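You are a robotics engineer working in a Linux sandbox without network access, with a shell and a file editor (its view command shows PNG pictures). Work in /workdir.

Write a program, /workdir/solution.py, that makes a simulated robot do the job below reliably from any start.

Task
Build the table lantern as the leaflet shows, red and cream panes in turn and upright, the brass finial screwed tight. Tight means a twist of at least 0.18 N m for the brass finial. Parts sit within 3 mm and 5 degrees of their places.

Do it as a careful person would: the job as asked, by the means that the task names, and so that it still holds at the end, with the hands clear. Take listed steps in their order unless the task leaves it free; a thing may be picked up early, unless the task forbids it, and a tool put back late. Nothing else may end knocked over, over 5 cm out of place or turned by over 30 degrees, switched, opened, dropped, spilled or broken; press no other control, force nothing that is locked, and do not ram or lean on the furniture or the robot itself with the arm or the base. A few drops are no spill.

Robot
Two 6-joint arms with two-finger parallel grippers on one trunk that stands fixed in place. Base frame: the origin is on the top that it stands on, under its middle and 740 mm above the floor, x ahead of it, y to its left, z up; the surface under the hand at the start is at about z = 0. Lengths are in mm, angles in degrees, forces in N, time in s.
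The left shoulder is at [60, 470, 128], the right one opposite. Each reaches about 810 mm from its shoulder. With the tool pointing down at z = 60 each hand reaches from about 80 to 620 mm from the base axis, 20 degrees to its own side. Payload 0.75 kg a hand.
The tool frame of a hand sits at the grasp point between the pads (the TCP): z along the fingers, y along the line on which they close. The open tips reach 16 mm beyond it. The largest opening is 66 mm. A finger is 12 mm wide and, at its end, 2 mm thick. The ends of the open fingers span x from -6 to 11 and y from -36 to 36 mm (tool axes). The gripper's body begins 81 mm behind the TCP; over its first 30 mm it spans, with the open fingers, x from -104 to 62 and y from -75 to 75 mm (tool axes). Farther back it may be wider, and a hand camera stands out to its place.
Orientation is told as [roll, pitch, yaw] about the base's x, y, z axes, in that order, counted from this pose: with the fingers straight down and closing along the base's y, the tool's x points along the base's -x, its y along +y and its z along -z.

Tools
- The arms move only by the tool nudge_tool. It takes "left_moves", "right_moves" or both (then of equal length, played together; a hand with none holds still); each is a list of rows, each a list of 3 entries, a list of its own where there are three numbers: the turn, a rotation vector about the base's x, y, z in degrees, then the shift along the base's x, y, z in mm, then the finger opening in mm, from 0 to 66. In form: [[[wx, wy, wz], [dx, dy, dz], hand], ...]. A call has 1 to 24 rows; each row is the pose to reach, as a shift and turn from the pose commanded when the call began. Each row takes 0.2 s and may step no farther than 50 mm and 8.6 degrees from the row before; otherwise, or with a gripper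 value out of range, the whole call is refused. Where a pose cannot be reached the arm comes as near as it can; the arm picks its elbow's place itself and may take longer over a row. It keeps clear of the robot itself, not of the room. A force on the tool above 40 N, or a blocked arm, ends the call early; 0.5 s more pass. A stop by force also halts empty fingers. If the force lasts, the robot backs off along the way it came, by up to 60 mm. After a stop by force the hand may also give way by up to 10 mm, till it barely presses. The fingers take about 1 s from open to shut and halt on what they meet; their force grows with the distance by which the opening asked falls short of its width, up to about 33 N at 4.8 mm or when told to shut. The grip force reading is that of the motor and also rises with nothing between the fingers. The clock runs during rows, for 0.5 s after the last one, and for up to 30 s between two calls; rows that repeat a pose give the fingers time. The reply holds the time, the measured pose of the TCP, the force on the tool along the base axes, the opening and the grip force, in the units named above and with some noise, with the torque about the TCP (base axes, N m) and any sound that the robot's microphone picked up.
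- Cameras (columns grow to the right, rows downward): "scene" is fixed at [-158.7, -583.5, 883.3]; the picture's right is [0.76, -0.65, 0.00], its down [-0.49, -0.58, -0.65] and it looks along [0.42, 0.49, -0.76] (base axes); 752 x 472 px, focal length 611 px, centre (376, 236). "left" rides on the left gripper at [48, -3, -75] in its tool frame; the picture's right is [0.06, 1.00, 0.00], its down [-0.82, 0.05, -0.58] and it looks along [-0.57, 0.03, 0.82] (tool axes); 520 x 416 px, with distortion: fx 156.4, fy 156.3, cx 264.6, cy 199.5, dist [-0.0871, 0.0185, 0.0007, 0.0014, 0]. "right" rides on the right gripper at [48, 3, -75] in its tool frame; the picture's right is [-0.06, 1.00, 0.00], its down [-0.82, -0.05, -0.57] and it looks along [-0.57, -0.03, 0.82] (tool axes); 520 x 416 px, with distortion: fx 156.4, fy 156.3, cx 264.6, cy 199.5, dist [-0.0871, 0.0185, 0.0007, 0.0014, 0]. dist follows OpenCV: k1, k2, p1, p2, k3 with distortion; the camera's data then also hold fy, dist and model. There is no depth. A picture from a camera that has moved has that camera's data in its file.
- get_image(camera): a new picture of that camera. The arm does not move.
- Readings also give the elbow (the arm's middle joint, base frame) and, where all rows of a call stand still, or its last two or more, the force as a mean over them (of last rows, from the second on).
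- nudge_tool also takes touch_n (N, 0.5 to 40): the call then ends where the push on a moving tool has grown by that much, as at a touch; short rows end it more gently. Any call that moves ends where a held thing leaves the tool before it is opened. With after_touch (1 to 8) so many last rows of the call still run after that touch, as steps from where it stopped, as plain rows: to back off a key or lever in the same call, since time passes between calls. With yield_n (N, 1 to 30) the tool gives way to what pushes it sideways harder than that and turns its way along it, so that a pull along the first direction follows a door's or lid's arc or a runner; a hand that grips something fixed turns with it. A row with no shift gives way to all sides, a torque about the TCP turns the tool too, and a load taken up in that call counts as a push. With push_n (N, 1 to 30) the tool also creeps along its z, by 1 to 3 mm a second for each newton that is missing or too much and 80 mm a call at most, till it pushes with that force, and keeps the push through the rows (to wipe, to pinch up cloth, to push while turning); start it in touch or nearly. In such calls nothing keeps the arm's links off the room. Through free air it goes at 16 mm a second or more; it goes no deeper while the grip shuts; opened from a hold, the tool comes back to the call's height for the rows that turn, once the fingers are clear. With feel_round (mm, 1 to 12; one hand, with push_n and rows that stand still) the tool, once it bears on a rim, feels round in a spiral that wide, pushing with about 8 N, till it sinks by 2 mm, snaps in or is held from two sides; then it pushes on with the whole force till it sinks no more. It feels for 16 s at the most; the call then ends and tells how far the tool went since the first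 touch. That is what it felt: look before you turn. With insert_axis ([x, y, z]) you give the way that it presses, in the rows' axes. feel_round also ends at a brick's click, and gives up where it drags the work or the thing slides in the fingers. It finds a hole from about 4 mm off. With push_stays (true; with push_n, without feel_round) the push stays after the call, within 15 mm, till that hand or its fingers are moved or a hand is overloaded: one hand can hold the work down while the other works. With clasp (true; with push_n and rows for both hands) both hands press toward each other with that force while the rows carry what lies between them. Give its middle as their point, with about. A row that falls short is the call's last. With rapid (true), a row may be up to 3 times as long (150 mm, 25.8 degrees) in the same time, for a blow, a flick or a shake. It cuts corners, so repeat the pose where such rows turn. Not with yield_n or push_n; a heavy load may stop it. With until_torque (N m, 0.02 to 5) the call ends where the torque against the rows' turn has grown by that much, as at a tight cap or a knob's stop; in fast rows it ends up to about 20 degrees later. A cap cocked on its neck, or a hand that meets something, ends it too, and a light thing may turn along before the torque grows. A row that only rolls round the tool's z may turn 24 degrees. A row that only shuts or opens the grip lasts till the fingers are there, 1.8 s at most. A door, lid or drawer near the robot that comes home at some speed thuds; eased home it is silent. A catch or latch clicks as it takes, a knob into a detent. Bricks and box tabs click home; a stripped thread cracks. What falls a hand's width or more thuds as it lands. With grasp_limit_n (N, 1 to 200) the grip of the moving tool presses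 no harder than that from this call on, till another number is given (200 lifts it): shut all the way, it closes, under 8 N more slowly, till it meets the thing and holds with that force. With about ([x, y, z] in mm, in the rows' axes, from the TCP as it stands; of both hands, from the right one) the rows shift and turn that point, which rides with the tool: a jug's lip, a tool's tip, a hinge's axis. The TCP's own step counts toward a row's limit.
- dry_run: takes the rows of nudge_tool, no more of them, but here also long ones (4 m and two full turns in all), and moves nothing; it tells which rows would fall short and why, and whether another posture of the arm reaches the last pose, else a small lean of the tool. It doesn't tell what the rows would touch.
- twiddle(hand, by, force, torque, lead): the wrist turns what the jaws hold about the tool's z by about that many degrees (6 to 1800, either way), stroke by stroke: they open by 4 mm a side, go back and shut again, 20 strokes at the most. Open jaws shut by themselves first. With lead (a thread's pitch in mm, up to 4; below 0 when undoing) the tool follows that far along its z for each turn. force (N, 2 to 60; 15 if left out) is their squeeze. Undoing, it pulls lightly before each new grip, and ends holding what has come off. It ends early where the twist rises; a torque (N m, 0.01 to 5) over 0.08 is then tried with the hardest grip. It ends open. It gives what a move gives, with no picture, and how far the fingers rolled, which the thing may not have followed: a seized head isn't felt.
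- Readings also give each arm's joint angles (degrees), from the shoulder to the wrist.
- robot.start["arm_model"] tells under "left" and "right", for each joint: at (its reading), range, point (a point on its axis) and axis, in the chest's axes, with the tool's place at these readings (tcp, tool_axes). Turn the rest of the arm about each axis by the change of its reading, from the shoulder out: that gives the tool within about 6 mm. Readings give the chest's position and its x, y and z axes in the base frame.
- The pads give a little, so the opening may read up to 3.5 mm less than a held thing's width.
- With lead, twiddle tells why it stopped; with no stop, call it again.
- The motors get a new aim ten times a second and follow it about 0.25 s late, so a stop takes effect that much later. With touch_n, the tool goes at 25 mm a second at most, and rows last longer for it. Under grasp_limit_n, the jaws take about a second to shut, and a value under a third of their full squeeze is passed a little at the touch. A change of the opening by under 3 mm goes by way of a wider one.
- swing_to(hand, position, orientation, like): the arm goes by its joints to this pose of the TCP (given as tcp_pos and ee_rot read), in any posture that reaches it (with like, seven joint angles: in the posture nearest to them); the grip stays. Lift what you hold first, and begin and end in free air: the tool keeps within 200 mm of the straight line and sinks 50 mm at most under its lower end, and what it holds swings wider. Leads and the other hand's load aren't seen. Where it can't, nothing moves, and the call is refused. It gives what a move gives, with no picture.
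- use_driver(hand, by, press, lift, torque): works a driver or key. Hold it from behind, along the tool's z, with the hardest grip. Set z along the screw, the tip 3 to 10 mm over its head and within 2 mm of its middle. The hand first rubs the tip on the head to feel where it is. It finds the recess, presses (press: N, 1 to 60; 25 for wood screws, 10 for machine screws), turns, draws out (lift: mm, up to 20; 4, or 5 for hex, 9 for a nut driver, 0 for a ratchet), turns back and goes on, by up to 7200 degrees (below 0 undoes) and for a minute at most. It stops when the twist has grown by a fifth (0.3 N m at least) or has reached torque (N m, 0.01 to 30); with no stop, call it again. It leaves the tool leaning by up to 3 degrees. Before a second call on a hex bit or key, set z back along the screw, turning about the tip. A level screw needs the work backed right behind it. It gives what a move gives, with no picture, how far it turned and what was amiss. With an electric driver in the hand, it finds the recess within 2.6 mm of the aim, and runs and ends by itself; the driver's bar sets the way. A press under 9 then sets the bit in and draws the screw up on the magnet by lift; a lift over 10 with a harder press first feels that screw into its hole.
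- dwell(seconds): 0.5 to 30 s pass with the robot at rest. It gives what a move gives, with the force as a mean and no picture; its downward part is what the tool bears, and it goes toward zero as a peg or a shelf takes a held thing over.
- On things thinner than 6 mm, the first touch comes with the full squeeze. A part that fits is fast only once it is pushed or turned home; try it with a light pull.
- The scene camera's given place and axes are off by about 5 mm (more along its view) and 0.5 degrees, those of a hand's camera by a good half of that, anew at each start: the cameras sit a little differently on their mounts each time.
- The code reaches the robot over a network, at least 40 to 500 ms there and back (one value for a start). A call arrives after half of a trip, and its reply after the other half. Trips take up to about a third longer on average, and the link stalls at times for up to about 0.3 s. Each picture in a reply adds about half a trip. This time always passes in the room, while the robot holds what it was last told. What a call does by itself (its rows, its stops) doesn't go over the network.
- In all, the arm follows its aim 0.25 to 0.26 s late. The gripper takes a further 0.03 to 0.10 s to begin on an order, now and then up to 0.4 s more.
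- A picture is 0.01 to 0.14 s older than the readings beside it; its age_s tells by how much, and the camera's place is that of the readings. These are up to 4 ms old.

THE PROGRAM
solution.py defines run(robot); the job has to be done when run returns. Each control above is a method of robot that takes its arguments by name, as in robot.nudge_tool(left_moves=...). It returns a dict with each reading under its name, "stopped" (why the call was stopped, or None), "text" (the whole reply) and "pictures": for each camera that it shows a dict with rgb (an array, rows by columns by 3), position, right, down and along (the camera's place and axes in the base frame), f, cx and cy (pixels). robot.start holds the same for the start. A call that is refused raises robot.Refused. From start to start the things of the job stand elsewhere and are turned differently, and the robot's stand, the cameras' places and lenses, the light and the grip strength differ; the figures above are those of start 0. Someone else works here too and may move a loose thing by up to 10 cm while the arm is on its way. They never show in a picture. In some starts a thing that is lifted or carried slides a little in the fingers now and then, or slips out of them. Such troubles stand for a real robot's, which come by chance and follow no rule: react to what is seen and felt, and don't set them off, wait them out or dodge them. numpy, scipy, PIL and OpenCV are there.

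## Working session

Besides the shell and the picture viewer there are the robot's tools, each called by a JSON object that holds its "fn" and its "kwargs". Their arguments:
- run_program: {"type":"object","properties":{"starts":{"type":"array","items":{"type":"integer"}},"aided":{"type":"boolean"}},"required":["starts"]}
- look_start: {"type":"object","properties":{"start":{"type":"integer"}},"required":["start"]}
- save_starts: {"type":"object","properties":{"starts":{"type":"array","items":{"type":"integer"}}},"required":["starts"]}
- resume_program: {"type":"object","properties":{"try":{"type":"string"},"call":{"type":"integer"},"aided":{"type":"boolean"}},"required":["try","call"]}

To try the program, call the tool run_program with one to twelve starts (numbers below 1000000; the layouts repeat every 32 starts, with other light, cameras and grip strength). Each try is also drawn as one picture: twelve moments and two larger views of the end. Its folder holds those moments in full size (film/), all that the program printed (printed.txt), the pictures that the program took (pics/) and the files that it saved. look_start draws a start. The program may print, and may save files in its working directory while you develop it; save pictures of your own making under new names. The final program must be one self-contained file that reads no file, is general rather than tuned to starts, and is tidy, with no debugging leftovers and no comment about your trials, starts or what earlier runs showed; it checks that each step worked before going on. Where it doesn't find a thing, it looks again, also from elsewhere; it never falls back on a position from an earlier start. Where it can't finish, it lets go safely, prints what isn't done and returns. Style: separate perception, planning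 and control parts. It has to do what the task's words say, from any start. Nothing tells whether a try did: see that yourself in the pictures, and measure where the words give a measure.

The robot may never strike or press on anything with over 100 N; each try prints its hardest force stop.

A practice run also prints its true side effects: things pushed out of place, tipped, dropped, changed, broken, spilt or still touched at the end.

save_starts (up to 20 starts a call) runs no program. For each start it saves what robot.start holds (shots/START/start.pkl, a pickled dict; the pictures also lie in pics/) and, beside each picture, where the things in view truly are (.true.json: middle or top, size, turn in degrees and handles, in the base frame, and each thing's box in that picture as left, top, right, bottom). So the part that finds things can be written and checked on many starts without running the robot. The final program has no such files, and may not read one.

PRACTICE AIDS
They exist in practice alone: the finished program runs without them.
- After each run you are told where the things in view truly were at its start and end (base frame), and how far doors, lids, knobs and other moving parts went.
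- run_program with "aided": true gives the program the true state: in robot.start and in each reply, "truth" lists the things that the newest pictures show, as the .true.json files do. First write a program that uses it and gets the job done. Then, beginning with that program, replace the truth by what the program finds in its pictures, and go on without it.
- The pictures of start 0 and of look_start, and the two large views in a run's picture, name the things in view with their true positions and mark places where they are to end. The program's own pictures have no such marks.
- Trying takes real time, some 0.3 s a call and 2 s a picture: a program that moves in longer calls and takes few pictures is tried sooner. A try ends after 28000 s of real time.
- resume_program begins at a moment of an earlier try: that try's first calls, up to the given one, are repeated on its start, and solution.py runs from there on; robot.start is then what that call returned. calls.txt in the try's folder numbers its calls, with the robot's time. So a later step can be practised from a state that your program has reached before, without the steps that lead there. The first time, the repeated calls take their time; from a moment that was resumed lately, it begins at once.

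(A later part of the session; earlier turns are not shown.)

```bash
cd /workdir; cat src/48_* src/50_*
```

```text
# ======================================================================================
# Perception: finding things anywhere on the table
# ======================================================================================

# At what height each kind shows best from above, and its tint: weights of lightness, redness and yellowness.
LOOKS = {BASE: (16, (0, 4, -3)), ROOF: (16, (0, -4, 0)), CROWN: (16, (0, 8, -4)), PANE_RACK: (16, (0, 2, 5)),
         POST_RACK: (16, (0, 2, 5)), FINIAL: (16, (0, 0, 1.6)), SHADE: (66, (-0.3, 0, 3)), CANDLE: (38, (2.5, 0, 5))}
SURVEY_SPREAD = np.array([0.5, 0.5, 5, 8, 8, 1.5])
ROUGH_SPREAD = np.array([4, 4, 5, 15, 15, 10])
FOUND = 0.38  # The least mean quality, over several views, that counts as finding a thing.


class TopView:
    """The table from above, put together from views; it is sharp for whatever is at a chosen height."""

    CELL = 3.0

    def __init__(self, views):
        self.views, self.layers = views, {}
        axes = np.arange(-170, 720, self.CELL), np.arange(-600, 690, self.CELL), [0]
        self.grid = np.stack(np.meshgrid(*axes), -1)[:, :, 0].astype(np.float32)

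    def tints(self, height):
        """Lightness, redness and yellowness against the table, dark where no view reaches."""
        if height not in self.layers:
            total, weights = 0, 1e-4
            for view in self.views:
                rays = self.grid + height * Z - view.pose[:3, 3]
                pixels, distance = view.project(rays @ view.pose[:3, :3]), norm(rays, axis=2)
                margin = np.minimum(cv2.distanceTransform(view.clear.astype(np.uint8), cv2.DIST_L2, 3) / 25, 1)
                weight = (view.colours(pixels, margin) * rays[..., 2] ** 2 * view.focal[0] / distance ** 3) ** 2
                colours = view.colours(pixels)
                near = colours[weight > 0.1 * weight.max()][::7]
                table = np.median(near[near.sum(1) >= np.median(near.sum(1))], 0)
                total, weights = total + colours / table * weight[..., None], weights + weight[..., None]
            mixing = [[1 / 3, 1, 0], [1 / 3, -1, 1], [1 / 3, 0, -1]]
            self.layers[height] = (np.log(total / weights + 0.03) @ mixing).astype(np.float32)
        return self.layers[height]

    def _ring_mean(self, image, inner, outer):
        steps = np.arange(-(outer // self.CELL), outer // self.CELL + 1) * self.CELL
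        distance = np.hypot(*np.meshgrid(steps, steps))
        kernel = (distance >= inner) & (distance <= outer)
        return cv2.filter2D(image, -1, kernel / kernel.sum())

    def spots(self, kind, foot, free, count):
        """The free cells where a patch of the kind's size and tint stands out most, with its foot at this height."""
        height, tint = foot + LOOKS[kind][0], LOOKS[kind][1]
        image = np.clip(self.tints(height) @ tint, -2 if tint[0] > 0 else 0, 1)
        around, square = (self._ring_mean(image ** n, kind.radius + 3, kind.radius + 13) for n in (1, 2))
        score = self._ring_mean(image, 0, 0.85 * kind.radius) - around - np.sqrt(np.abs(square - around ** 2)) / 2
        on_table = self._ring_mean(self.tints(height)[..., 0], kind.radius + 3, kind.radius + 23) > -0.9
        score[~(free & on_table)] = -1
        for _ in range(count):
            best = np.unravel_index(score.argmax(), score.shape)
            if score[best] > 0.08:
                yield float(score[best]), self.grid[best].astype(float)
            score[norm(self.grid - self.grid[best], axis=2) < max(0.8 * kind.radius, 25)] = -1

    def leaflet(self):
        """The middle of the leaflet's foot: a long edge across the table, behind which it is bluer."""
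        lightness, _, yellowness = np.moveaxis(self.tints(3), 2, 0)
        paper = np.clip(-yellowness / 0.08, 0, 1) * (np.abs(lightness) < 0.5)
        steps = cv2.filter2D(paper, -1, np.repeat([[-1.0, 1.0]], 8, 1))
        edge = cv2.blur(steps, (1, int(420 / self.CELL))) * (self.grid[..., 0] > 300)
        dbg('leaflet', edge.max())  #DBG
        return self.grid[np.unravel_index(edge.argmax(), edge.shape)].astype(float)


def best_views(views, group, frame, screens, count=3):
    """The views that show most of a group, and from nearest."""
    def worth(view):
        back = inverse(view.pose)
        ray = view.pose[:3, 3] - frame[:3, 3]
        return len(Edges(view, placed(group, back @ frame), placed(screens, back))) * ray[2] / norm(ray) ** 2

    return sorted(views, key=worth, reverse=True)[:count]


def examine(views, kind, group, point, screens, rough):
    """Tries a group, turned any way, near a point; gives its mean quality over the best views, and its frame."""
    views = best_views(views, group, level(point), screens)
    spread, span = (ROUGH_SPREAD, 25) if rough else (SURVEY_SPREAD, 4 + int(kind.radius / 10))
    guesses = [level(point, yaw) for yaw in np.arange(0, 1 if kind.period == ROUND else kind.period, 7.5)]
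    fits = [seek(view, group, guesses, spin_free(kind, spread), span, screens) for view in views]
    frame = upright(max(fits, key=lambda fit: fit.total).frame)
    agreeing = [fit.quality for fit in fits if norm((fit.frame - frame)[:2, 3]) < (60 if rough else 14)
                and abs(wrap(yaw_of(fit.frame) - yaw_of(frame), kind.period)) < 15]
    dbg('  examine', kind.name, point[:2], np.array([fit.quality for fit in fits]), len(agreeing), frame[:2, 3], yaw_of(frame))  #DBG
    return sum(sorted(agreeing)[-2:]) / 2, frame


def find(top, bench, thing, rough=False):
    """Where a thing, with all that sits in it, stands on the table; None if the views don't show it."""
    members = bench.held_by(thing)
    free = bench.gaps(top.grid, thing) > 0.5 * thing.kind.radius
    group, screens = bench.group(thing), [*bench.bodies(thing, *members), *bench.fixtures]
    found, roofed = [], any(member.kind is ROOF for member in members)
    kind, foot = (ROOF, SEATS[ROOF][0][2, 3]) if roofed else (thing.kind, 0)
    for score, point in top.spots(kind, foot, free, 16 if kind in SMALL else 5):
        if not found or score > 0.6 * found[0][1]:
            quality, frame = examine(top.views, thing.kind, group, point, screens, rough)
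            dbg('  spot', score, quality)  #DBG
            if quality > FOUND:
                found.append((quality + score / 4, score, frame))
    return max(found, key=lambda entry: entry[0])[2] if found else None


def pane_redness(views, bench, pane):
    """How red the faces of a pane look, over all the views that show them."""
    window = np.array([(x, 0, z) for x in range(-18, 19, 6) for z in range(26, 85, 6)])
    seen = []
    for view in views:
        eye = carry(inverse(pane.frame), view.pose[:3, 3]) - 60 * Z
        if abs(unit(eye)[1]) > 0.2 and norm(eye) < 520:
            points = carry(pane.frame, window + 2.6 * np.sign(eye[1]) * Y)
            pixels = view.project(carry(inverse(view.pose), points))
            shown = view.shows(pixels)
            for shape, frame in bench.bodies(pane):
                shown &= ~shape.hides(carry(inverse(frame), view.pose[:3, 3]), carry(inverse(frame), points))
            colours = view.colours(pixels[None])[0, shown] + 4
            seen += list(np.log(colours[:, 0] / colours[:, 1]))
    return float(np.median(seen)) if len(seen) > 10 else None


def tell_colours(views, bench, panes):
    """Marks three of the panes as red and three as cream; tells if the views make that plain."""
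    redness = [pane_redness(views, bench, pane) for pane in panes]
    dbg('redness', np.array(redness, float))  #DBG
    if None in redness or np.diff(sorted(redness))[2] < 0.2:
        return False
    for pane, value in zip(panes, redness):
        pane.colour = PANE_COLOURS[int(value < np.median(redness))]
    return True
# ======================================================================================
# Planning
# ======================================================================================

class Trouble(Exception):
    """A step cannot be planned, or has not gone as planned."""


class Lost(Exception):
    """A part is nowhere to be had, so the job cannot go on."""


TILTS = (0, 10, 20, 30, 40, -15, -30)
JOINT_MARGINS = np.array([(10, -10), (6, -6), (30, -8), (95, -95), (120, -4), (8, -8)])
TRAVEL_MARGIN = 14.0
UNWORKABLE = 100.0


class Room:
    """The solids that a hand has to keep clear of."""

    def __init__(self, bodies):
        self.solids = np.concatenate([shape.solids * (1, 1, 1, -1) @ inverse(frame) for shape, frame in bodies])

    def clearance(self, tool, skin, table=True):
        """The least gap, up to 30 mm, between the solids and points (x, y, z, room needed) of the tool."""
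        points = np.c_[carry(tool, skin[:, :3]), np.ones(len(skin))]
        middle, half = (points.max(0) + points.min(0)) / 2, np.ptp(points, axis=0) / 2
        near = self.solids[(self.solids @ middle - np.abs(self.solids) @ half).max(1) < 40]
        gaps = (near @ points.T).max(1).min(0, initial=40)
        return min(float(((np.minimum(gaps, points[:, 2]) if table else gaps) - skin[:, 3]).min()), 30.0)


def strain(arm, tool):
    """What a pose costs the arm: more near full stretch and at the end of the wrist's roll."""
    joints = arm.calibration.joints(tool)
    low, high = (arm.chain.limits + JOINT_MARGINS).T
    if (joints < low).any() or (joints > high).any():
        return UNWORKABLE
    return max(0.0, 55 - joints[2]) / 15 + (joints[5] / 150) ** 2


def within_reach(arm, tool):
    """The pose, with the fingers leaning outward as far as the arm needs them to."""
    axis = unit(np.cross(tool[:3, 3] - arm.chain.shoulder, Z))
    for lean in range(0, 62, 2):
        leaning = nudged(tool @ level(arm.pivot), np.r_[lean * axis, 0, 0, 0]) @ level(-arm.pivot)
        joints = arm.calibration.joints(leaning)
        if joints[2] > 27 and joints[4] < arm.chain.limits[4, 1] - 2.5:
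            return leaning
    raise Trouble(f"a place is beyond the {arm.hand} arm's reach")


def way(arm, start, end, shares):
    """Poses on the straight line between two, turning the way that the joints can go."""
    first, last = arm.calibration.joints(start), arm.calibration.joints(end)
    for share in shares:
        between = arm.calibration.tool(first + share * (last - first))
        between[:3, 3] += carry(start + share * (end - start) - between, arm.pivot)
        yield within_reach(arm, between)


def way_length(arm, start, end):
    turn = np.abs(arm.calibration.joints(end) - arm.calibration.joints(start)).max()
    return max(norm(end[:3, 3] - start[:3, 3]), 4 * turn)


def plan_route(arm, goal, skin, room):
    """Poses that lead up, across and down to the goal: as low as is clear, and straight across if possible."""
    start = arm.tool
    hub = arm.chain.shoulder * (1, 0.55, 0) + 200 * X
    roll = (arm.joints[5] + arm.calibration.joints(within_reach(arm, goal))[5]) / 2
    detour = pointing(hub, heading(hub - arm.chain.shoulder) + roll)
    drawn_in = [level(polar(80, heading(arm.chain.shoulder - tool[:3, 3]))) @ tool for tool in (start, goal)]
    (low, high), routes = sorted((start[2, 3], goal[2, 3])), []
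    for corners in ([start, goal], [start, detour, goal], [start, *drawn_in, goal]):
        for height in np.r_[high, np.arange(high + 15, 286, 15), np.arange(high - 20, low, -20)]:
            try:
                across = [within_reach(arm, raised(corner, height - corner[2, 3])) for corner in corners]
                gap = min(room.clearance(tool, skin) for a, b in zip(across, across[1:])
                          for tool in way(arm, a, b, np.linspace(0, 1, 2 + int(way_length(arm, a, b) / 20))))
            except Trouble:
                continue
            if gap >= TRAVEL_MARGIN:
                return [*across, goal]
            routes.append((gap, [*across, goal]))
    gap, route = max(routes, key=lambda entry: entry[0], default=(-np.inf, None))
    if gap < min(0, room.clearance(start, skin), room.clearance(goal, skin)):
        raise Trouble(f"the {arm.hand} hand has no clear way")
    return route


@functools.cache
def grasps(kind):
    """The ways to hold a thing, as (cost, tool pose in its frame)."""
    yaws = {BASE: (0, 20, 40), CROWN: (0, 20, 40), ROOF: (0, 12, -12)}.get(kind, (0,))
    return [((tilt / 20) ** 2 + (tilt < 0), pointing(kind.grip_height * Z, yaw, tilt) @ level(-np.array(kind.pad)))
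            for tilt in TILTS for yaw in yaws]


class Access:
    """For each arm and grasp, the cheapest of the turns that leave a thing at this frame looking the same."""

    def __init__(self, arms, bench, thing, frame):
        kind, room = thing.kind, Room(bench.obstacles(thing))
        skin = hand_skin(kind.opening)
        skin = skin[skin[:, 2] < kind.pad[2] - 8]
        turns = np.arange(0, 360, kind.period)
        costs = np.full((len(arms), len(grasps(kind)), len(turns)), UNWORKABLE)
        for a, g, t in np.ndindex(costs.shape):
            tool = frame @ level(yaw=turns[t]) @ grasps(kind)[g][1]
            cost = strain(arms[a], raised(tool, 20))
            if cost < UNWORKABLE:
                gap = room.clearance(tool, skin)
                if gap > 0:
                    costs[a, g, t] = cost + 12 / (gap + 3) + grasps(kind)[g][0] / 2
        self.costs, self.turns = costs.min(2), turns[costs.argmin(2)]


@dataclass
class Transfer:
    """Which arm takes a thing, by what grasp, and how the thing is turned at its new place."""

    cost: float
    arm: object
    grasp: np.ndarray
    turn: np.ndarray


def plan_transfer(arms, kind, source, target, upright_only=False):
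    """The best Transfer between two Accesses."""
    costs = (source.costs + target.costs)[:, :1 if upright_only else None]
    best = np.unravel_index(costs.argmin(), costs.shape)
    return Transfer(costs[best], arms[best[0]], level(yaw=source.turns[best]) @ grasps(kind)[best[1]][1],
                    level(yaw=target.turns[best] - source.turns[best]))


def plan_next(arms, bench, kind):
    """The next part of a kind, its seat and its Transfer, such that the rest of them can follow."""
    base, seats = bench.one(BASE), SEATS[kind]
    waiting = [thing for thing in bench.all(kind) if thing.holder is not base]
    fitted = [(thing, int(np.argmin([norm((seat - thing.seat)[:, 3]) for seat in seats])))
              for thing in bench.all(kind) if thing.holder is base]
    free = sorted(set(range(len(seats))) - {index for _, index in fitted})
    sources = [Access(arms, bench, thing, thing.frame) for thing in waiting]
    targets = {index: Access(arms, bench, waiting[0], base.frame @ seats[index]) for index in free}
    transfers = {(thing, index): plan_transfer(arms, kind, source, targets[index], kind is FINIAL)
                 for thing, source in zip(waiting, sources) for index in free}

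    def in_turn(pairs):
        return len({(PANE_COLOURS.index(thing.colour) + index) % 2 for thing, index in fitted + pairs}) == 1

    pairings = [list(zip(waiting, order)) for order in itertools.permutations(free)]
    pairs = min(filter(in_turn, pairings) if kind is PANE else pairings,
                key=lambda pairs: sum(transfers[pair].cost for pair in pairs))
    thing, index = min(pairs, key=lambda pair: transfers[pair].cost)
    return thing, seats[index], transfers[thing, index]


def reach_cost(chain, points, height, along=None, most_tilt=40):
    """A rough cost of working at many points. The tool may tilt outward, or only along a given direction."""
    offset, rise = (points - chain.shoulder)[..., :2], height - chain.shoulder[2]
    distance = norm(offset, axis=-1)
    lever = distance if along is None else np.abs((offset * along[..., :2]).sum(-1))
    costs = []
    for stretch in (0, 0.5, 1):
        span = (chain.upper + chain.fore) * (0.925 + 0.05 * stretch)
        excess = (distance ** 2 + rise ** 2 + chain.hand ** 2 - span ** 2) / (2 * chain.hand)
        tilt = np.degrees(np.arctan2(lever, -rise) - np.arccos(np.clip(excess / np.hypot(lever, rise), -1, 1)))
        costs.append(stretch + np.where(excess < -rise, 0, np.where(tilt < most_tilt, (tilt / 20) ** 2, 10)))
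    return np.min(costs, 0)


def table_grid(step):
    return np.array([(x, y, 0.0) for x in range(40, 460, step) for y in range(-400, 401, step)])


def plan_site(arms, bench):
    """Where to stand the base so that the arms reach all its holes and slots with the parts that go there."""
    base, rest = bench.one(BASE), [thing for thing in bench.loose() if thing.kind is not BASE]
    points = table_grid(10)
    points = points[(norm(points, axis=1) > 185) & (points[:, 0] < base.frame[0, 3] + 30) & (abs(points[:, 1]) < 220)]
    sites = np.array([upright(base.frame)] + [level(point, yaw) for point in points for yaw in range(0, 60, 10)])
    centres = sites[:, :3, 3]

    def carrying(thing, seat, along=False):
        frames, height = sites @ seat, thing.kind.grip_height + 30
        return np.min([np.maximum(
            reach_cost(arm.chain, thing.frame[:3, 3], height, thing.frame[:3, 0] if along else None),
            reach_cost(arm.chain, frames[:, :3, 3], seat[2, 3] + height, frames[:, :3, 0] if along else None))
            for arm in arms], 0)

    cost = 1.0 * (np.arange(len(sites)) > 0) + norm(centres - centres[0], axis=1) / 300
    cost += np.clip(215 - norm(centres, axis=1), 0, None) / 30
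    cost += sum(carrying(bench.one(POST), seat) for seat in SEATS[POST]) / 2
    cost += sum(carrying(bench.one(kind), SEATS[kind][0]) for kind in (CROWN, ROOF))
    cost += 3 * np.min([reach_cost(arm.chain, centres, SEATS[FINIAL][0][2, 3] + 40, most_tilt=0) for arm in arms], 0)
    panes = [[[carrying(pane, seat, True) for seat in SEATS[PANE]] for pane in bench.all(PANE) if pane.colour == colour]
             for colour in PANE_COLOURS]
    cost += np.min([sum(np.min([sum(pane[slot] for pane, slot in zip(alike, slots))
                                for slots in itertools.permutations(range((first + index) % 2, 6, 2))], 0)
                        for index, alike in enumerate(panes)) for first in (0, 1)], 0)
    for thing in rest:
        gaps = thing.kind.shape.gaps(thing.frame, centres) - BASE.radius
        if thing.kind in SMALL:
            cost += 1.5 * (gaps < SMALL[thing.kind])
        else:
            cost[1:] += UNWORKABLE * (gaps[1:] < 10) + np.clip(25 - gaps[1:], 0, None) / 30
    return sites[cost.argmin()]


def plan_spots(arms, bench, thing, site, count=6):
    """Free places on the table to stand a small thing on, well away from the lantern's site; the best first."""
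    points = table_grid(20)
    gaps = np.min([bench.gaps(points, thing), norm(points, axis=1) - 110, norm(points - site[:3, 3], axis=1) - 150,
                   *(norm((points - arm.chain.shoulder)[:, :2], axis=1) - 170 for arm in arms)], 0)

    def carrying(frame, most_tilt):
        return np.min([np.maximum(*(reach_cost(arm.chain, place, height + 40, most_tilt=most_tilt)
                                    for place, height in ((points, 0), (frame[:3, 3], frame[2, 3])))) for arm in arms], 0)

    cost = carrying(thing.frame, 40) + 3 * carrying(site @ SEATS[thing.kind][0], 0 if thing.kind is FINIAL else 40)
    cost += 60 / np.clip(gaps - thing.kind.radius, 0.1, 70) + norm(points - thing.frame[:3, 3], axis=1) / 800
    spots = []
    for index in np.argsort(cost):
        if gaps[index] > thing.kind.radius + 15 and all(norm(points[index] - spot[:3, 3]) > 50 for spot in spots):
            spots.append(level(points[index]))
            if len(spots) == count:
                break
    return spots
```

```bash
cd /workdir; cat src/60_* src/72_* src/73_*
```

```text
# ======================================================================================
# Control: one arm
# ======================================================================================

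class Halted(Trouble):
    """A move has ended early."""


class Arm:
    """Moves a hand to true poses. The joints are soft: each command allows for their sag and their friction."""

    SHOULDER = 1
    SOFTNESS = np.array([0.04, 0.038, 0.018, 0.05, 0.05, 0.0])  # Degrees for 1 N on a lever of 1 mm a degree.
    UNBORNE_WEIGHT = 4.2  # What the motors leave of the arm's own weight, in N at the gripper.
    FRICTION = np.array([0.14, 0.13, 0.12, 0.14, 0.24, 0.18])  # How far a joint trails, in degrees, without sag.
    CREEP = np.array([0.27, 0.03, 0.17, 0.31, 0.33, 0.25])  # The share of a smaller drive that a joint creeps by.

    def __init__(self, robot, hand):
        self.robot, self.hand = robot, hand
        self.chain = Chain(robot.start, hand)
        self.side = 1 if hand == "left" else -1
        self._read(robot.start)
        self.aim, self.aim_known, self.opening, self.cargo = self.reading, False, WIDE_OPEN, None
        view = View(robot.start["pictures"][hand])
        self.rigging, self.rigging_steps = inverse(self.reading) @ view.pose, []
        self.calibration = Calibration(self.chain, view, self.rigging, self.width)

    @property
    def tool(self):
        return self.calibration.tool(self.joints)

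    frame = tool

    @property
    def pivot(self):
        """The point of the tool that is steered: the foot of what it carries, or else the grasp point."""
        return self.cargo.seat[:3, 3] if self.cargo else np.zeros(3)

    @property
    def twist(self):
        """The torque against a clockwise turn of the tool, in N m."""
        return -float(self.reading[:3, 2] @ self.reply[self.hand + "_ft_torque"])

    def _read(self, reply):
        roll, pitch, yaw = reply[self.hand + "_ee_rot"]
        turned = pose(turn=pitch * Y) @ pose(turn=roll * X) @ FINGERS_DOWN
        self.reading = level(reply[self.hand + "_tcp_pos"], yaw) @ turned
        self.joints = self.chain.solve(self.reading)
        self.width, self.reply = reply[self.hand + "_width"], reply

    def _command(self, control, aim, **arguments):
        """Calls a control of the robot that leaves this pose commanded."""
        try:
            reply = control(**arguments)
        except self.robot.Refused as refusal:
            raise Trouble(f"a move of the {self.hand} arm was refused: {refusal}") from refusal
        self._read(reply)
        self.aim = aim
        if reply["stopped"] or "out of reach" in reply["text"]:
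            self.aim, self.aim_known = self.chain.forward(self._balance(self.joints)[0]), False
            raise Halted(f"the {self.hand} arm stopped short: {reply['stopped'] or 'out of reach'}")

    def reset_aim(self):
        """Rows count from the commanded pose, which no reading tells; a short swing in free air sets it."""
        aim = raised(self.reading, 10)
        self._command(self.robot.swing_to, aim, hand=self.hand, position=aim[:3, 3].tolist(),
                      orientation=self.reply[self.hand + "_ee_rot"], like=self.reply[self.hand + "_joint angles"])
        self.aim_known = True

    def look(self):
        view = View(self.robot.get_image(camera=self.hand)["pictures"][self.hand])
        self.rigging_steps.append(step_between(self.rigging, inverse(self.reading) @ view.pose))
        self.joints = self.chain.solve(view.pose @ inverse(nudged(self.rigging, np.median(self.rigging_steps, 0))))
        self.calibration.mask_fingers(view, self.width)
        view.pose = self.calibration.camera(self.joints)
        note_view(view)  #DBG
        return view

    def _nudge(self, steps, **options):
        rows = [[step[:3].tolist(), step[3:].tolist(), float(self.opening)] for step in steps]
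        self._command(self.robot.nudge_tool, nudged(self.aim, steps[-1]), **{self.hand + "_moves": rows}, **options)

    def _send(self, commands):
        """Plays joint commands as rows."""
        poses = [self.aim]
        for command in commands:
            start, step = poses[-1], step_between(poses[-1], self.chain.forward(command))
            count = int(max(norm(step[:3]) / 8.4, norm(step[3:]) / 48)) + 1
            poses += [nudged(start, step * (k + 1) / count) for k in range(count)]
        for chunk in np.array_split(poses[1:], (len(poses) + 19) // 21):
            self._nudge([step_between(self.aim, target) for target in chunk])

    def _balance(self, joints):
        """The command under which the joints rest at these angles, and how much more it takes to move them."""
        sag = -self.UNBORNE_WEIGHT * self.SOFTNESS * self.chain.slopes(joints, -100 * Z)[5]
        load = self.cargo.kind.weight if self.cargo else 0
        burden = -load * self.SOFTNESS * self.chain.slopes(joints, 20 * Z)[5] if load else 0
        return joints - sag - burden, self.FRICTION + 0.76 * np.abs(sag + 0.2 * burden)

    def _route(self, targets, pace):
        """Joint angles row by row, with the tool going straight from pose to pose and slowing at each."""
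        route, here = [self.joints], self.tool
        for index, target in enumerate(within_reach(self, target) for target in targets):
            length = way_length(self, here, target)
            if length < 1.5 and index + 1 < len(targets):
                continue
            rows = int(length / pace) + 1
            shares = np.arange(1, rows + 1) / rows
            if length / rows > 5:
                shares = np.r_[shares[:-1], 1 - np.array([0.45, 0.15, 0]) / rows]
            route += [self.calibration.joints(tool) for tool in way(self, here, target, shares)]
            here = target
        return route

    def move(self, *targets, pace=30.0):
        """Goes through the poses, at pace mm a row."""
        route = self._route(targets, pace)
        lead, commands = np.zeros(6), []
        for before, joints in zip(route, route[1:]):
            lead = np.clip(lead + (joints - before) / 0.15, -1, 1)
            rest, friction = self._balance(joints)
            commands.append(rest + lead * friction)
        self._send([*commands, commands[-1], commands[-1], rest])

    def _inch(self, step):
        """Turns the joints by a small step; the smallest are crept, with a drive below the friction."""
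        rest, friction = self._balance(self.joints)
        drive = np.sign(step) * np.minimum(np.abs(step) / self.CREEP, np.abs(step) + friction)
        self._send([rest + share * drive for share in (0.7, 1, 1, 1, 1)] + [rest + step])

    def settle(self, target, tolerance, hover=0.0):
        """Brings the pivot to its place, or so far above it that the shoulder alone can dip it there."""
        goal = self.calibration.joints(target)
        slopes = self.chain.slopes(goal, self.pivot)
        rise = slopes[5, self.SHOULDER]
        goal[self.SHOULDER] += hover / rise
        across = slopes - np.outer(slopes[:, self.SHOULDER] / rise, slopes[5])
        for _ in range(7):
            step = goal - self.joints
            error, height = across @ step, slopes[5] @ step
            dbg('  settle', error[:5], height)  #DBG
            if norm(error[:3]) < 0.3 + tolerance / 2 and norm(error[3:]) < 3:
                if norm(error[3:]) < tolerance and abs(height) < 1.3:
                    return
                step[:5] = np.linalg.solve(across.T @ across + np.eye(6), across.T @ error)[:5]
                step[self.SHOULDER] = (height - slopes[5] @ step) / rise * (abs(height) > 1.0)
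            self._inch(step)

    def dip(self, depth, keep_pressing=False):
        """Lowers the pivot with the shoulder alone, while friction holds the other joints still."""
        rest, friction = self._balance(self.joints)
        step = -depth / self.chain.slopes(self.joints, self.pivot)[5, self.SHOULDER] * np.eye(6)[self.SHOULDER]
        commands = [rest + np.sign(step) * friction + share * step for share in (0.25, 0.5, 0.75, 1, 1, 1)]
        self._send(commands[:4] if keep_pressing else [*commands, rest + step])

    def relax(self):
        """Stops pushing against whatever the hand touches."""
        self._send([self._balance(self.joints)[0]])

    def roll(self, angle, rows, point=(0, 0, 0), **options):
        """Turns the tool about its z axis through a point of its own, clockwise as seen from the wrist."""
        axes, turns = self.aim[:3, :3], np.linspace(0, angle * Z, rows + 1)[1:]
        self._nudge([np.r_[axes @ turn, axes @ (point - rotation(turn) @ point)] for turn in turns], **options)

    def room_to_roll(self):
        """How far the tool can roll clockwise, and (below zero) the other way."""
        return self.joints[5] - self.chain.limits[5] - (10, -10)

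    def grip(self, opening):
        self.opening = opening
        self._nudge([np.zeros(6)])

    def holds(self, kind):
        return max(kind.grip_width - 6, 2) < self.width and "left the tool" not in self.reply["text"]
# ======================================================================================
# Control: fitting a part into its seat
# ======================================================================================

# Where a part is tried until it goes in, beside the place that the pictures tell: one list for each attempt.
NEAR_TAPS = [np.zeros(3), np.zeros(3), polar(1.3, 0), polar(1.3, 180)]
WIDE_TAPS = [polar(2.3, angle) for angle in (0, 180, 45, 225, 135, 315, 90, 270)]
ATTEMPTS = (NEAR_TAPS, [*NEAR_TAPS[1:], polar(1.3, 90), polar(1.3, 270)], [np.zeros(3), *WIDE_TAPS])


class Fitting:
    """Brings an arm's cargo into a seat, which is given in the frame of an anchor."""

    def __init__(self, hands, arm, anchor, seat):
        self.hands, self.arm, self.anchor, self.seat = hands, arm, anchor, seat
        self.thing, self.kind, self.root = arm.cargo, arm.cargo.kind, anchor.holder or anchor
        self.slack = 2.2  # How far from the height of its seat the part may seem to rest.
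        self.thing.goal = self.root, inverse(self.root.frame) @ anchor.frame @ seat

    def _above(self, height, aside=(0, 0, 0)):
        return raised(level(aside) @ self.anchor.frame @ self.seat, height) @ inverse(self.thing.seat)

    def _offset(self):
        return self.thing.frame[:3, 3] - (self.anchor.frame @ self.seat)[:3, 3]

    def _watch(self):
        self.hands.watch(self.arm, None if self.kind in COVERS else self.anchor)

    def _lane(self):
        """Where, beside its seat, the part goes down. For a pane there is little room between the posts."""
        if self.kind is not PANE or self.anchor.kind is not BASE:
            return np.zeros(3)
        inward = -unit(self.anchor.frame[:3, :2] @ self.seat[:2, 3])
        return min((18 * inward, -22 * inward),
                   key=lambda aside: strain(self.arm, self._above(60, aside)) + aside @ inward / 100)

    def _approach(self, overview):
        lane, entry = self._lane(), self.kind.entry
        self.hands.travel(self.arm, self._above(OVERHEAD[self.kind], lane))
        self._watch()
        if overview and not self.hands.bench.has_stayed(self.root, overview, self.hands.overview()):
            raise Missing(self.root)
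        if self.kind in SLIM:
            self.arm.move(self._above(OVERHEAD[self.kind] - 4, lane), self._above(entry + 18, lane), pace=16)
            self._watch()
        self.arm.move(self._above(self._offset()[2] - 3, lane), self._above(entry + 8), self._above(entry + 4), pace=8)
        self._watch()

    def _enter(self, taps):
        """Lowers the part lightly at one place after another; tells if it has gone in."""
        entry = self.kind.entry
        for tap in carry(level(yaw=yaw_of(self.arm.tool)), taps):
            self.arm.settle(self._above(entry, tap), 0.55, hover=3.5)
            before = self._offset()  #DBG
            self.arm.dip(self._offset()[2] - entry + 5)
            self._watch()
            dbg('TAP', self.kind.name, tap[:2], before, step_between(self.anchor.frame @ self.seat, self.thing.frame)); truth(self.thing)  #DBG
            if self._offset()[2] < entry - 2.3:
                return True
            self.arm.dip(-4)
        return False

    def _push_home(self):
        """Tells if the part has come to rest at the height of its seat."""
        self.arm.move(self._above(-1, self._offset() * (1, 1, 0)), pace=3)
        for _ in range(2):
            if self._offset()[2] > 1.5 or self.kind in COVERS:
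                self.arm.dip(5)
            self._watch()
            dbg('SEATED', self.kind.name, step_between(self.anchor.frame @ self.seat, self.thing.frame)); truth(self.thing)  #DBG
            if self._offset()[2] < self.slack:
                return self._offset()[2] > -2.5 or self.kind not in COVERS
        return False

    def carry_out(self, overview=None):
        """Leaves the part seated and still in the fingers. An overview shows where the anchor was measured."""
        for taps in ATTEMPTS:
            self._approach(overview)
            if self._enter(taps) and self._push_home():
                return
            clear, lane = self.kind.entry + 18, self._lane()
            self.arm.move(self._above(clear - 8, self._offset() * (1, 1, 0)), self._above(clear, lane),
                          self._above(OVERHEAD[self.kind], lane), pace=10)
            if self.kind in SLIM:
                self.hands.present(self.arm)
                self.slack = 4.0
        raise Trouble(f"the {self.kind.name} does not go into its place")
# ======================================================================================
# Control: screwing the finial down
# ======================================================================================

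# Readings of the twist, in N m. They hold some 0.03 of the wrist's friction; from 0.3 on the posts give way.
TWIST_SNUG, TWIST_NEEDED, TWIST_WANTED = 0.1, 0.215, 0.25
FIRM_PAD = (3, 0, 11.5)  # Here the fingers pass on the most twist.


class Screwing:
    """Turns the finial, which sits on its stud, in long strokes of the wrist until it is tight."""

    def __init__(self, hands, arm, finial):
        self.hands, self.arm, self.finial, self.twist = hands, arm, finial, 0.0

    def _release(self):
        self.arm.cargo = None
        self.arm.relax()
        self.arm.grip(FINIAL.opening)

    def _grasp(self, pad):
        """Closes the fingers on the finial, with the wrist wound back."""
        def above(height):
            place = self.finial.frame[:3, 3] + (FINIAL.grip_height + height) * Z
            return pointing(place, heading(place - self.arm.chain.shoulder) + roll) @ level(-np.array(pad))

        roll = self.arm.chain.limits[5, 1] - 15
        if norm((above(0) - self.arm.tool)[:3, 3]) > 8:
            self.hands.travel(self.arm, above(30))
            self.hands.see(self.arm, self.finial)
            self.arm.move(above(25), above(2), pace=12)
        else:
            self.arm.roll(self.arm.room_to_roll()[1], 15)
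        self.hands.see(self.arm, self.finial)
        for height in (0, 2, 4):  # Too low, the fingers close on the roof's collar, which is wider.
            self.arm.settle(above(height), 0.7)
            self.arm.grip(0)
            if self.arm.holds(FINIAL) and self.arm.width < FINIAL.grip_width + 1:
                return
            self._release()
        raise Missing(self.finial)

    def _stroke(self):
        """Turns the finial as far as the wrist goes, and lets go; tells if it has met the roof."""
        start = self.arm.joints[5]
        self.arm.dip(3, keep_pressing=True)
        try:
            self.arm.roll(self.arm.room_to_roll()[0], 24, until_torque=TWIST_SNUG)
            snug = False
        except Halted:
            snug = True
        dbg('STROKE', start - self.arm.joints[5], self.arm.twist, self.arm.tool[:3, 3], self.finial.seat[:3, 3]); truth(self.finial)  #DBG
        self.finial.seat = raised(self.finial.seat, (self.arm.joints[5] - start) * PITCH / 360)
        self._release()
        if snug:
            self.hands.rise(self.arm, 35)
        return snug

    def _tighten(self):
        """Turns on in small steps, then eases off so that the posts stand straight again; gives the twist reached.

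        The fingers may slide over the finial's corners at first; they hold once they lie on its flats.
        """
        twists, reached = [0.0], 0.0
        for _ in range(18):
            self.arm.roll(3, 3, FIRM_PAD)
            twists.append(self.arm.twist)
            reached = max(reached, np.mean(twists[-2:]), twists[-1] - 0.04)
            if reached >= TWIST_WANTED:
                break
        dbg('TIGHTEN', np.array(twists), self.arm.width); truth(self.finial)  #DBG
        for _ in range(5):
            self.arm.roll(-2.5, 2, FIRM_PAD)
            dbg('  ease', self.arm.twist)  #DBG
            if self.arm.twist < 0:
                break
        self._release()
        return reached

    def begin(self):
        """Lets go of the finial after a first stroke, in which the thread takes."""
        self.finial.holder, self.finial.seat = self.finial.goal
        self.arm.cargo = None
        self._stroke()

    def finish(self):
        """Goes on until the finial is tight, or the fingers have slipped on it several times."""
        snug, slips_left = False, 4
        for _ in range(20):
            self._grasp(FIRM_PAD if snug else FINIAL.pad)
            if snug:
                twist = self._tighten()
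                self.twist, snug = max(self.twist, twist), twist > TWIST_SNUG
                slips_left -= snug
            else:
                snug = self._stroke()
            if self.twist >= TWIST_NEEDED or not slips_left:
                break
        self.hands.rise(self.arm, 55)
```

```bash
cd /workdir; cat src/75_* src/80_*; cat dev/harness.py dev/main.py dev/force.py dev/ed.py
```

```text
# ======================================================================================
# Control: looking round
# ======================================================================================

STATIONS = ((250, 50), (400, 130), (270, 240), (110, 200), (290, 430), (400, 380))  # For the left hand.
TOURS = ((250, 90), (225, 40), (270, 0))  # Height of the hand, and how far it is turned inward.


class Scout:
    """Finds the things with the hands' cameras."""

    def __init__(self, hands):
        self.hands, self.arms, self.bench = hands, hands.arms, hands.bench

    def _tour(self, height, turn, near=None):
        """Views from all stations, or from the four nearest to a point."""
        stops = [(arm, np.array([x, arm.side * y, height])) for arm in self.arms for x, y in STATIONS[::arm.side]]
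        if near is not None:
            farthest = sorted(norm(place - near) for _, place in stops)[3]
            stops = [(arm, place) for arm, place in stops if norm(place - near) <= farthest]
        shots = []
        for arm, place in stops:
            self.hands.travel(arm, pointing(place, -turn * arm.side))
            shots.append((arm.look(), arm, arm.joints))
        note_survey(shots)  #DBG
        return shots

    def _calibrate(self, arm, frame):
        """Corrects an arm's readings from three close views of the base; gives the base's frame, if seen."""
        facing, seen = heading(frame[:3, 3] - arm.chain.shoulder), 0
        for turn, height, tilt in ((0, 150, 10), (-70, 145, 0), (70, 145, 0)):
            place = frame[:3, 3] + polar(15, facing + turn, height) - polar(15, facing)
            self.hands.travel(arm, pointing(place, facing + turn, tilt))
            view = arm.look()
            fit = seek(view, [(BASE.shape, np.eye(4))], [frame @ level(yaw=yaw) for yaw in (0, -7, 7)],
                       1.3 * ROUGH_SPREAD, 35)
            dbg('cal', fit.quality, fit.frame[:3, 3]); keep(view, fit)  #DBG
            if fit.quality > 0.45:
                sighting, seen = inverse(view.pose) @ fit.frame, seen + 1
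                arm.calibration.learn(arm.joints, sighting, fit.covariance)
                frame = upright(arm.calibration.camera(arm.joints) @ sighting)
        return frame if seen >= 2 else None

    def _find_base(self, top):
        """Enters the base, and turns the arms' waists so that both arms agree on where it is."""
        base = Thing(BASE, np.eye(4))
        frame, frames = find(top, self.bench, base, rough=True), {}
        for arm in (self.arms[1], *self.arms):  # If the arms disagree much, the base may have been moved meanwhile.
            frame = frames[arm.hand] = None if frame is None else self._calibrate(arm, frame)
            if frame is None:
                return
            if len(frames) == 2 and norm((frames["left"] - frames["right"])[:3, 3]) < 12:
                break
        swings = np.radians([arm.side * np.cross(Z, frame[:3, 3] - arm.chain.shoulder) for arm in self.arms])
        turns = np.linalg.solve(swings @ swings.T + 3 * np.eye(2), swings @ (frames["left"] - frames["right"])[:3, 3])
        dbg('waists', turns)  #DBG
        for arm, turn in zip(self.arms, turns):
            arm.calibration.errors[0] += turn
        base.seat = level(-turns[0] * swings[0]) @ frames["left"]
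        self.bench.things.append(base)

    def _enter(self, top, kind):
        """Enters a thing, with the parts that stand in it, if the views show it."""
        known, thing = self.bench.things, Thing(kind, np.eye(4))
        members = [Thing(POST if kind is POST_RACK else PANE, seat, thing) for seat in kind.seats]
        self.bench.things = [*known, thing, *members]
        thing.seat = find(top, self.bench, thing)
        if thing.seat is None or kind is PANE_RACK and not tell_colours(top.views, self.bench, members):
            self.bench.things = known

    def take_stock(self):
        for tour in TOURS:
            shots = self._tour(*tour)
            views = [view for view, _, _ in shots]
            if not self.bench.one(BASE):
                self._find_base(TopView(views))
            if self.bench.one(BASE):
                for view, arm, joints in shots:
                    view.pose = arm.calibration.camera(joints)
                top = TopView(views)
                self.bench.leaflet = top.leaflet()
                for kind in LOOKS:
                    if not self.bench.one(kind):
                        self._enter(top, kind)
            lacking = [kind.name for kind in LOOKS if not self.bench.one(kind)]
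            if not lacking:
                return
        raise Lost("not found on the table: " + ", ".join(lacking))

    def find_again(self, thing):
        """Looks for a thing that stands somewhere else now: first round its last place, then everywhere."""
        for tour, near in [(TOURS[0], thing.frame[:3, 3]), *((tour, None) for tour in TOURS[1:])]:
            frame = find(TopView([view for view, _, _ in self._tour(*tour, near)]), self.bench, thing)
            if frame is not None:
                turn = wrap(yaw_of(frame) - yaw_of(thing.frame), thing.kind.period)
                thing.seat = level(frame[:3, 3], yaw_of(thing.frame) + turn)
                dbg('FOUND AGAIN', thing.kind.name, frame[:2, 3])  #DBG
                return
        raise Lost(f"the {thing.kind.name} does not stand anywhere on the table")
# ======================================================================================
# The job
# ======================================================================================

ORDER = [CANDLE, SHADE, POST, PANE, CROWN, ROOF, FINIAL]


class Job:
    """The steps of the leaflet, and what is done when one of them goes wrong."""

    def __init__(self, robot):
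        self.hands = Hands(robot)
        self.arms, self.bench, self.scout = self.hands.arms, self.hands.bench, Scout(self.hands)
        self.astray, self.screwing = [], None

    def _shift(self, thing, spots):
        """Stands a thing on the first of the spots that a hand can bring it to."""
        source = Access(self.arms, self.bench, thing, thing.frame)
        for spot in spots:
            transfer = plan_transfer(self.arms, thing.kind, source, Access(self.arms, self.bench, thing, spot))
            if transfer.cost < UNWORKABLE:
                dbg('SHIFT', thing.kind.name, spot[:2, 3], transfer.arm.hand, transfer.cost, 180 - tilt_of(transfer.grasp))  #DBG
                self.hands.take(thing, transfer)
                self.hands.stand(transfer.arm, spot @ transfer.turn)
                return
        raise Trouble(f"no hand can move the {thing.kind.name}")

    def _set_out(self):
        base, site = self.bench.one(BASE), plan_site(self.arms, self.bench)
        moving = norm(step_between(upright(base.frame), site)) > 0.1
        for kind, needed in SMALL.items():
            thing = self.bench.one(kind)
            if kind.shape.gaps(thing.frame, site[:3, 3]) - BASE.radius < needed and (moving or kind is FINIAL):
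                self._shift(thing, plan_spots(self.arms, self.bench, thing, site))
        if moving:
            self._shift(base, [site])

    def _add(self, kind):
        base = self.bench.one(BASE)
        thing, seat, transfer = plan_next(self.arms, self.bench, kind)
        if transfer.cost >= UNWORKABLE and kind in SMALL:
            self._shift(thing, plan_spots(self.arms, self.bench, thing, base.frame))
            thing, seat, transfer = plan_next(self.arms, self.bench, kind)
        dbg('ADD', kind.name, thing.frame[:2, 3], (base.frame @ seat)[:2, 3], transfer.arm.hand, transfer.cost, 180 - tilt_of(transfer.grasp))  #DBG
        if transfer.cost >= UNWORKABLE:
            raise Trouble(f"no hand can bring the {kind.name} to its place")
        arm, seat, overview = transfer.arm, seat @ transfer.turn, None
        anchor = self.bench.one({ROOF: CROWN, FINIAL: ROOF}.get(kind, BASE))
        if kind in COVERS:
            self.hands.travel(arm, raised(base.frame @ seat @ transfer.grasp, max(OVERHEAD[kind], 40)))
            self.hands.see(arm, anchor)
            overview = self.hands.overview()
        self.hands.take(thing, transfer)
        below = np.eye(4) if anchor is base else SEATS[anchor.kind][0] @ level(yaw=60 * round(yaw_of(anchor.seat) / 60))
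        Fitting(self.hands, arm, anchor, inverse(below) @ seat).carry_out(overview)
        if kind is FINIAL:
            self.screwing = Screwing(self.hands, arm, thing)
            self.screwing.begin()
            return
        self.hands.let_go(arm, *thing.goal)
        if not self.hands.confirm(arm, thing):
            raise Lost(f"the {kind.name} has not stayed in its place")
        dbg('LEFT', kind.name, step_between(seat, thing.seat)); truth(thing)  #DBG

    def _add_all(self, kind):
        while any(thing.holder is not self.bench.one(BASE) for thing in self.bench.all(kind)):
            checkpoint(self, ORDER.index(kind) + 1)  #DBG
            self._add(kind)

    def _trace(self, arm):
        """Finds out what has become of a cargo that has left the fingers."""
        thing = arm.cargo
        last = thing.frame
        near = [(holder, seat) for holder, seat in filter(None, (thing.origin, thing.goal))
                if holder and norm((holder.frame @ seat - last)[:2, 3]) < 8]
        self.hands.let_go(arm, *(near[0] if near else (None, upright(last))))
        if near and self.hands.confirm(arm, thing):
            return
        if thing.kind in SLIM:
            raise Lost(f"a {thing.kind.name} has fallen out of the fingers")
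        thing.holder, thing.seat = None, upright(last)
        self.astray.append(thing)

    def _free(self, arm):
        """Makes an arm ready to move again, after it has lost its cargo or stopped short."""
        if arm.cargo and not arm.holds(arm.cargo.kind):
            self._trace(arm)
        if not arm.aim_known:
            self.hands.rise(arm, 35)

    def _put_back(self, arm):
        if arm.cargo:
            holder, seat = arm.cargo.origin
            if holder:
                Fitting(self.hands, arm, holder, seat).carry_out()
                self.hands.let_go(arm, holder, seat)
            else:
                self.hands.stand(arm, upright(seat))

    def _put_aside(self, arm):
        if arm.cargo:
            points = table_grid(20)
            cost = reach_cost(arm.chain, points, 100) - np.minimum(self.bench.gaps(points, arm.cargo), 150) / 20
            self.hands.stand(arm, level(points[cost.argmin()], yaw_of(arm.cargo.frame)))

    def _recover(self):
        """Empties the hands, and finds the things that have gone astray."""
        for step in (self._free, self._put_back):
            for arm in self.arms:
                step(arm)
        while self.astray:
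            self.scout.find_again(self.astray[-1])
            self.astray.pop()

    def _persist(self, step, *arguments):
        for attempt in itertools.count():
            try:
                self._recover()
                return step(*arguments)
            except Trouble as trouble:
                dbg('TROUBLE', trouble)  #DBG
                if attempt == 5:
                    raise
                if isinstance(trouble, Missing) and trouble.thing not in self.astray:
                    self.astray.append(trouble.thing)

    def _inspect(self):
        for kind in (ROOF, FINIAL):
            if not self.hands.confirm(self.screwing.arm, self.bench.one(kind)):
                raise Lost(f"the {kind.name} has not stayed in its place")
            dbg('INSPECT', kind.name, self.bench.one(kind).frame[2, 3], tilt_of(self.bench.one(kind).frame)); truth(self.bench.one(kind))  #DBG

    def carry_out(self):
        self._persist(self.scout.take_stock)
        checkpoint(self, 0)  #DBG
        self._persist(self._set_out)
        for kind in ORDER:
            self._persist(self._add_all, kind)
        checkpoint(self, 99)  #DBG
        self._persist(self.screwing.finish)
        self._persist(self._inspect)

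    def stand_clear(self):
        """Empties the hands and parks them, as far as that can be done."""
        for step in (self._free, self._put_back, self._put_aside, self.hands.park):
            for arm in self.arms:
                with contextlib.suppress(Trouble, Lost):
                    step(arm)

    def shortcomings(self):
        """Names what is not as the leaflet shows it."""
        base = self.bench.one(BASE)
        for kind in ORDER:
            height = SEATS[kind][0][2, 3] - THREAD * (kind is FINIAL)
            seated = [thing for thing in self.bench.all(kind) if thing.holder is base
                      and abs(thing.frame[2, 3] - height) < 3 and tilt_of(thing.frame) < 5]
            if len(seated) < len(SEATS[kind]):
                yield f"{kind.name}: {len(seated)} of {len(SEATS[kind])} in place"
        if not self.screwing or self.screwing.twist < TWIST_NEEDED:
            yield "finial: not felt to be tight"


def run(robot):
    job = Job(robot)
    JOB[0] = job  #DBG
    try:
        job.carry_out()
    except (Trouble, Lost) as trouble:
        print(f"Stopped, because {trouble}.")
    job.stand_clear()
    shortcomings = "; ".join(job.shortcomings())
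    print(f"Not done. {shortcomings}." if shortcomings else "The lantern is built.")
import pickle as _pk, time as _t, builtins as _b, traceback as _tb, os as _os
np.set_printoptions(precision=2,suppress=True,linewidth=200)
class Logger:
    n=0;out=None
    def __init__(s,robot):
        s.r=robot;s.start=robot.start;s.Refused=robot.Refused;s.f=open('log.pkl','wb');Logger.out=open('out.txt','w');s.put('start',{},robot.start);s.t=0;Logger.me=s
    def put(s,name,k,r):
        r=dict(r);r['pictures']={c:{a:b for a,b in p.items() if a!='rgb'} for c,p in (r.get('pictures') or {}).items()}
        _pk.dump((name,k,r),s.f);s.f.flush()
    def __getattr__(s,name):
        def f(**k):
            r=getattr(s.r,name)(**k);Logger.n+=1;Logger.last=r;s.put(name,k,r);s.t=r.get('time_s',s.t)
            if r.get('stopped'): dbg('STOPPED',r['stopped'])
            for l in r['text'].split('\n'):
                if any(w in l.lower() for w in('sound','heard','microphone','short','reach')) : dbg('TEXT',l[:250])
            return r
        return f
def dbg(*a):
    a=[round(float(x),2) if isinstance(x,(float,np.floating)) else x for x in a]
    _b.print(f'#{Logger.n} t{getattr(getattr(Logger,"me",None),"t",0):.0f}',*a,file=Logger.out,flush=True)
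class Replay:
    class Refused(Exception): pass
    class End(BaseException): pass
    def __init__(s,run,stop=1e9):
        s.d=f'/workdir/runs/{run}';s.L=[];s.stop=stop;s.t=0;Logger.me=s;Logger.n=0
        with open(s.d+'/log.pkl','rb') as f:
            while True:
                try: s.L.append(_pk.load(f))
                except EOFError: break
        fs=sorted({int(f.split('_')[0]) for f in _os.listdir(s.d+'/pics') if f.endswith('.png')});s.no=dict(zip([i for i,l in enumerate(s.L) if l[2]['pictures']],fs))
        s.start=s.get(0)
    def get(s,i):
        r=dict(s.L[i][2]);r['pictures']={c:{**p,'rgb':cv2.imread(f'{s.d}/pics/{s.no[i]:03d}_{c}.png')[...,::-1]} for c,p in r['pictures'].items()};return r
    def __getattr__(s,name):
        def f(**k):
            Logger.n+=1
            if Logger.n>=len(s.L) or Logger.n>s.stop or s.L[Logger.n][0]!=name: raise Replay.End(Logger.n,name)
            r=s.get(Logger.n);s.t=r.get('time_s',s.t);return r
        return f
KEPT=[]
def keep(view,fit):
    if Logger.out is not None and isinstance(Logger.me,Logger):
        with open('fits.pkl','ab') as f: _pk.dump((Logger.n,fit.edges.pixels.astype('f4'),fit.support.astype('f4')),f)
def fill(bench,lay,finial,base=None):
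    T=lambda n:[level((*t['centre'][:2],t['foot_top_z'][0]),t['yaw']) for t in lay['things'] if n in t['name']]
    B=bench.things;B.append(Thing(BASE,level((*lay['base'],0),30) if base is None else base))
    for k,n in((CANDLE,'candle'),(SHADE,'shade'),(CROWN,'crown'),(ROOF,'roof')): B.append(Thing(k,T(n)[0]))
    B.append(Thing(FINIAL,level((*finial,0))))
    for rk,k,n in((POST_RACK,POST,'post'),(PANE_RACK,PANE,'pane')):
        P=T(n);l=carry(inverse(P[0]),[p[:3,3] for p in P]);r=Thing(rk,upright(P[0]@level((l.min(0)+l.max(0))/2)));B.append(r)
        for s in rk.seats:
            t=Thing(k,s,r);B.append(t)
            if k is PANE: t.colour='red' if min(norm((t.frame-p)[:2,3]) for p in T('red'))<9 else 'cream'
    bench.leaflet=np.array([max(t.frame[0,3] for t in B)+70,80,0])
def _names(): return {k:v for k,v in globals().items() if isinstance(v,(Kind,type)) and not k.startswith('_')}
def checkpoint(job,step):
    ids={id(v):k for k,v in _names().items()}
    class P(_pk.Pickler):
        def persistent_id(s,o): return 'robot' if isinstance(o,(Logger,Replay)) else 'none' if isinstance(o,View) else ids.get(id(o))
    with open(f'ck{Logger.n}.pkl','wb') as f: P(f).dump((job,step,Logger.n))
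    dbg('CHECKPOINT',step)
def restore(path,robot):
    class U(_pk.Unpickler):
        def persistent_load(s,k): return robot if k=='robot' else None if k=='none' else _names()[k]
    job,step,Logger.n=U(open(path,'rb')).load();job.bench.__dict__={**Bench([a.chain.shoulder for a in job.arms]).__dict__,**job.bench.__dict__};return job,step
JOB=[None]
def note_view(view):
    view.n=Logger.n
    if isinstance(Logger.me,Logger):
        with open('views.pkl','ab') as f: _pk.dump((Logger.n,view.pose,np.packbits(view.clear),[(t.kind.name,t.frame,getattr(t.holder,'hand',None)) for t in JOB[0].bench.things]),f)
def truth(thing):
    c=carry(thing.frame,thing.kind.height/2*Z);T=[t for t in Logger.last.get('truth') or [] if thing.kind.name in t['name']]
    if T: t=min(T,key=lambda t:norm(t['centre']-c));dbg('  TRUE',t['centre'],t['foot_top_z'],'tilt',t['tilt'],'yaw',t['yaw'],'mine',c,yaw_of(thing.frame))
def note_survey(shots):
    if isinstance(Logger.me,Logger): _pk.dump([(v.n,a.hand,q) for v,a,q in shots],open('survey.pkl' if not _os.path.exists('survey.pkl') else f'survey{Logger.n}.pkl','wb'))
_run=run
def run(robot):
    robot=Logger(robot)
    if 'arm_model' not in robot.start or robot.start['time_s']>1:
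        job,step=restore(open('/workdir/dev/resume.txt').read().strip(),robot)
        Scout.take_stock=lambda s:None
        if step: Job._set_out=lambda s:None
        Job.__init__=lambda s,r:s.__dict__.update(job.__dict__)
    try: _run(robot)
    except Exception as e: dbg(_tb.format_exc());print('CRASH',repr(e))
    import resource;dbg('MEM',resource.getrusage(0).ru_maxrss//1024,'CPU',_t.process_time())
_ap=Fitting._approach;_done=set()
def _ap2(s,o):
    if s.kind in SLIM and s.kind not in _done and len([t for t in s.hands.bench.all(s.kind) if t.holder is s.anchor])==2:
        _done.add(s.kind);s.hands.present(s.arm)
    _ap(s,o)
Fitting._approach=_ap2
def sub(f,a,b,n=1):
    f='/workdir/'+f if '/' in f else __import__('glob').glob(f'/workdir/src/{f}*')[0]
    t=open(f).read();assert t.count(a)>=1,(f,a);open(f,'w').write(t.replace(a,b) if n==0 else t.replace(a,b,n))
```

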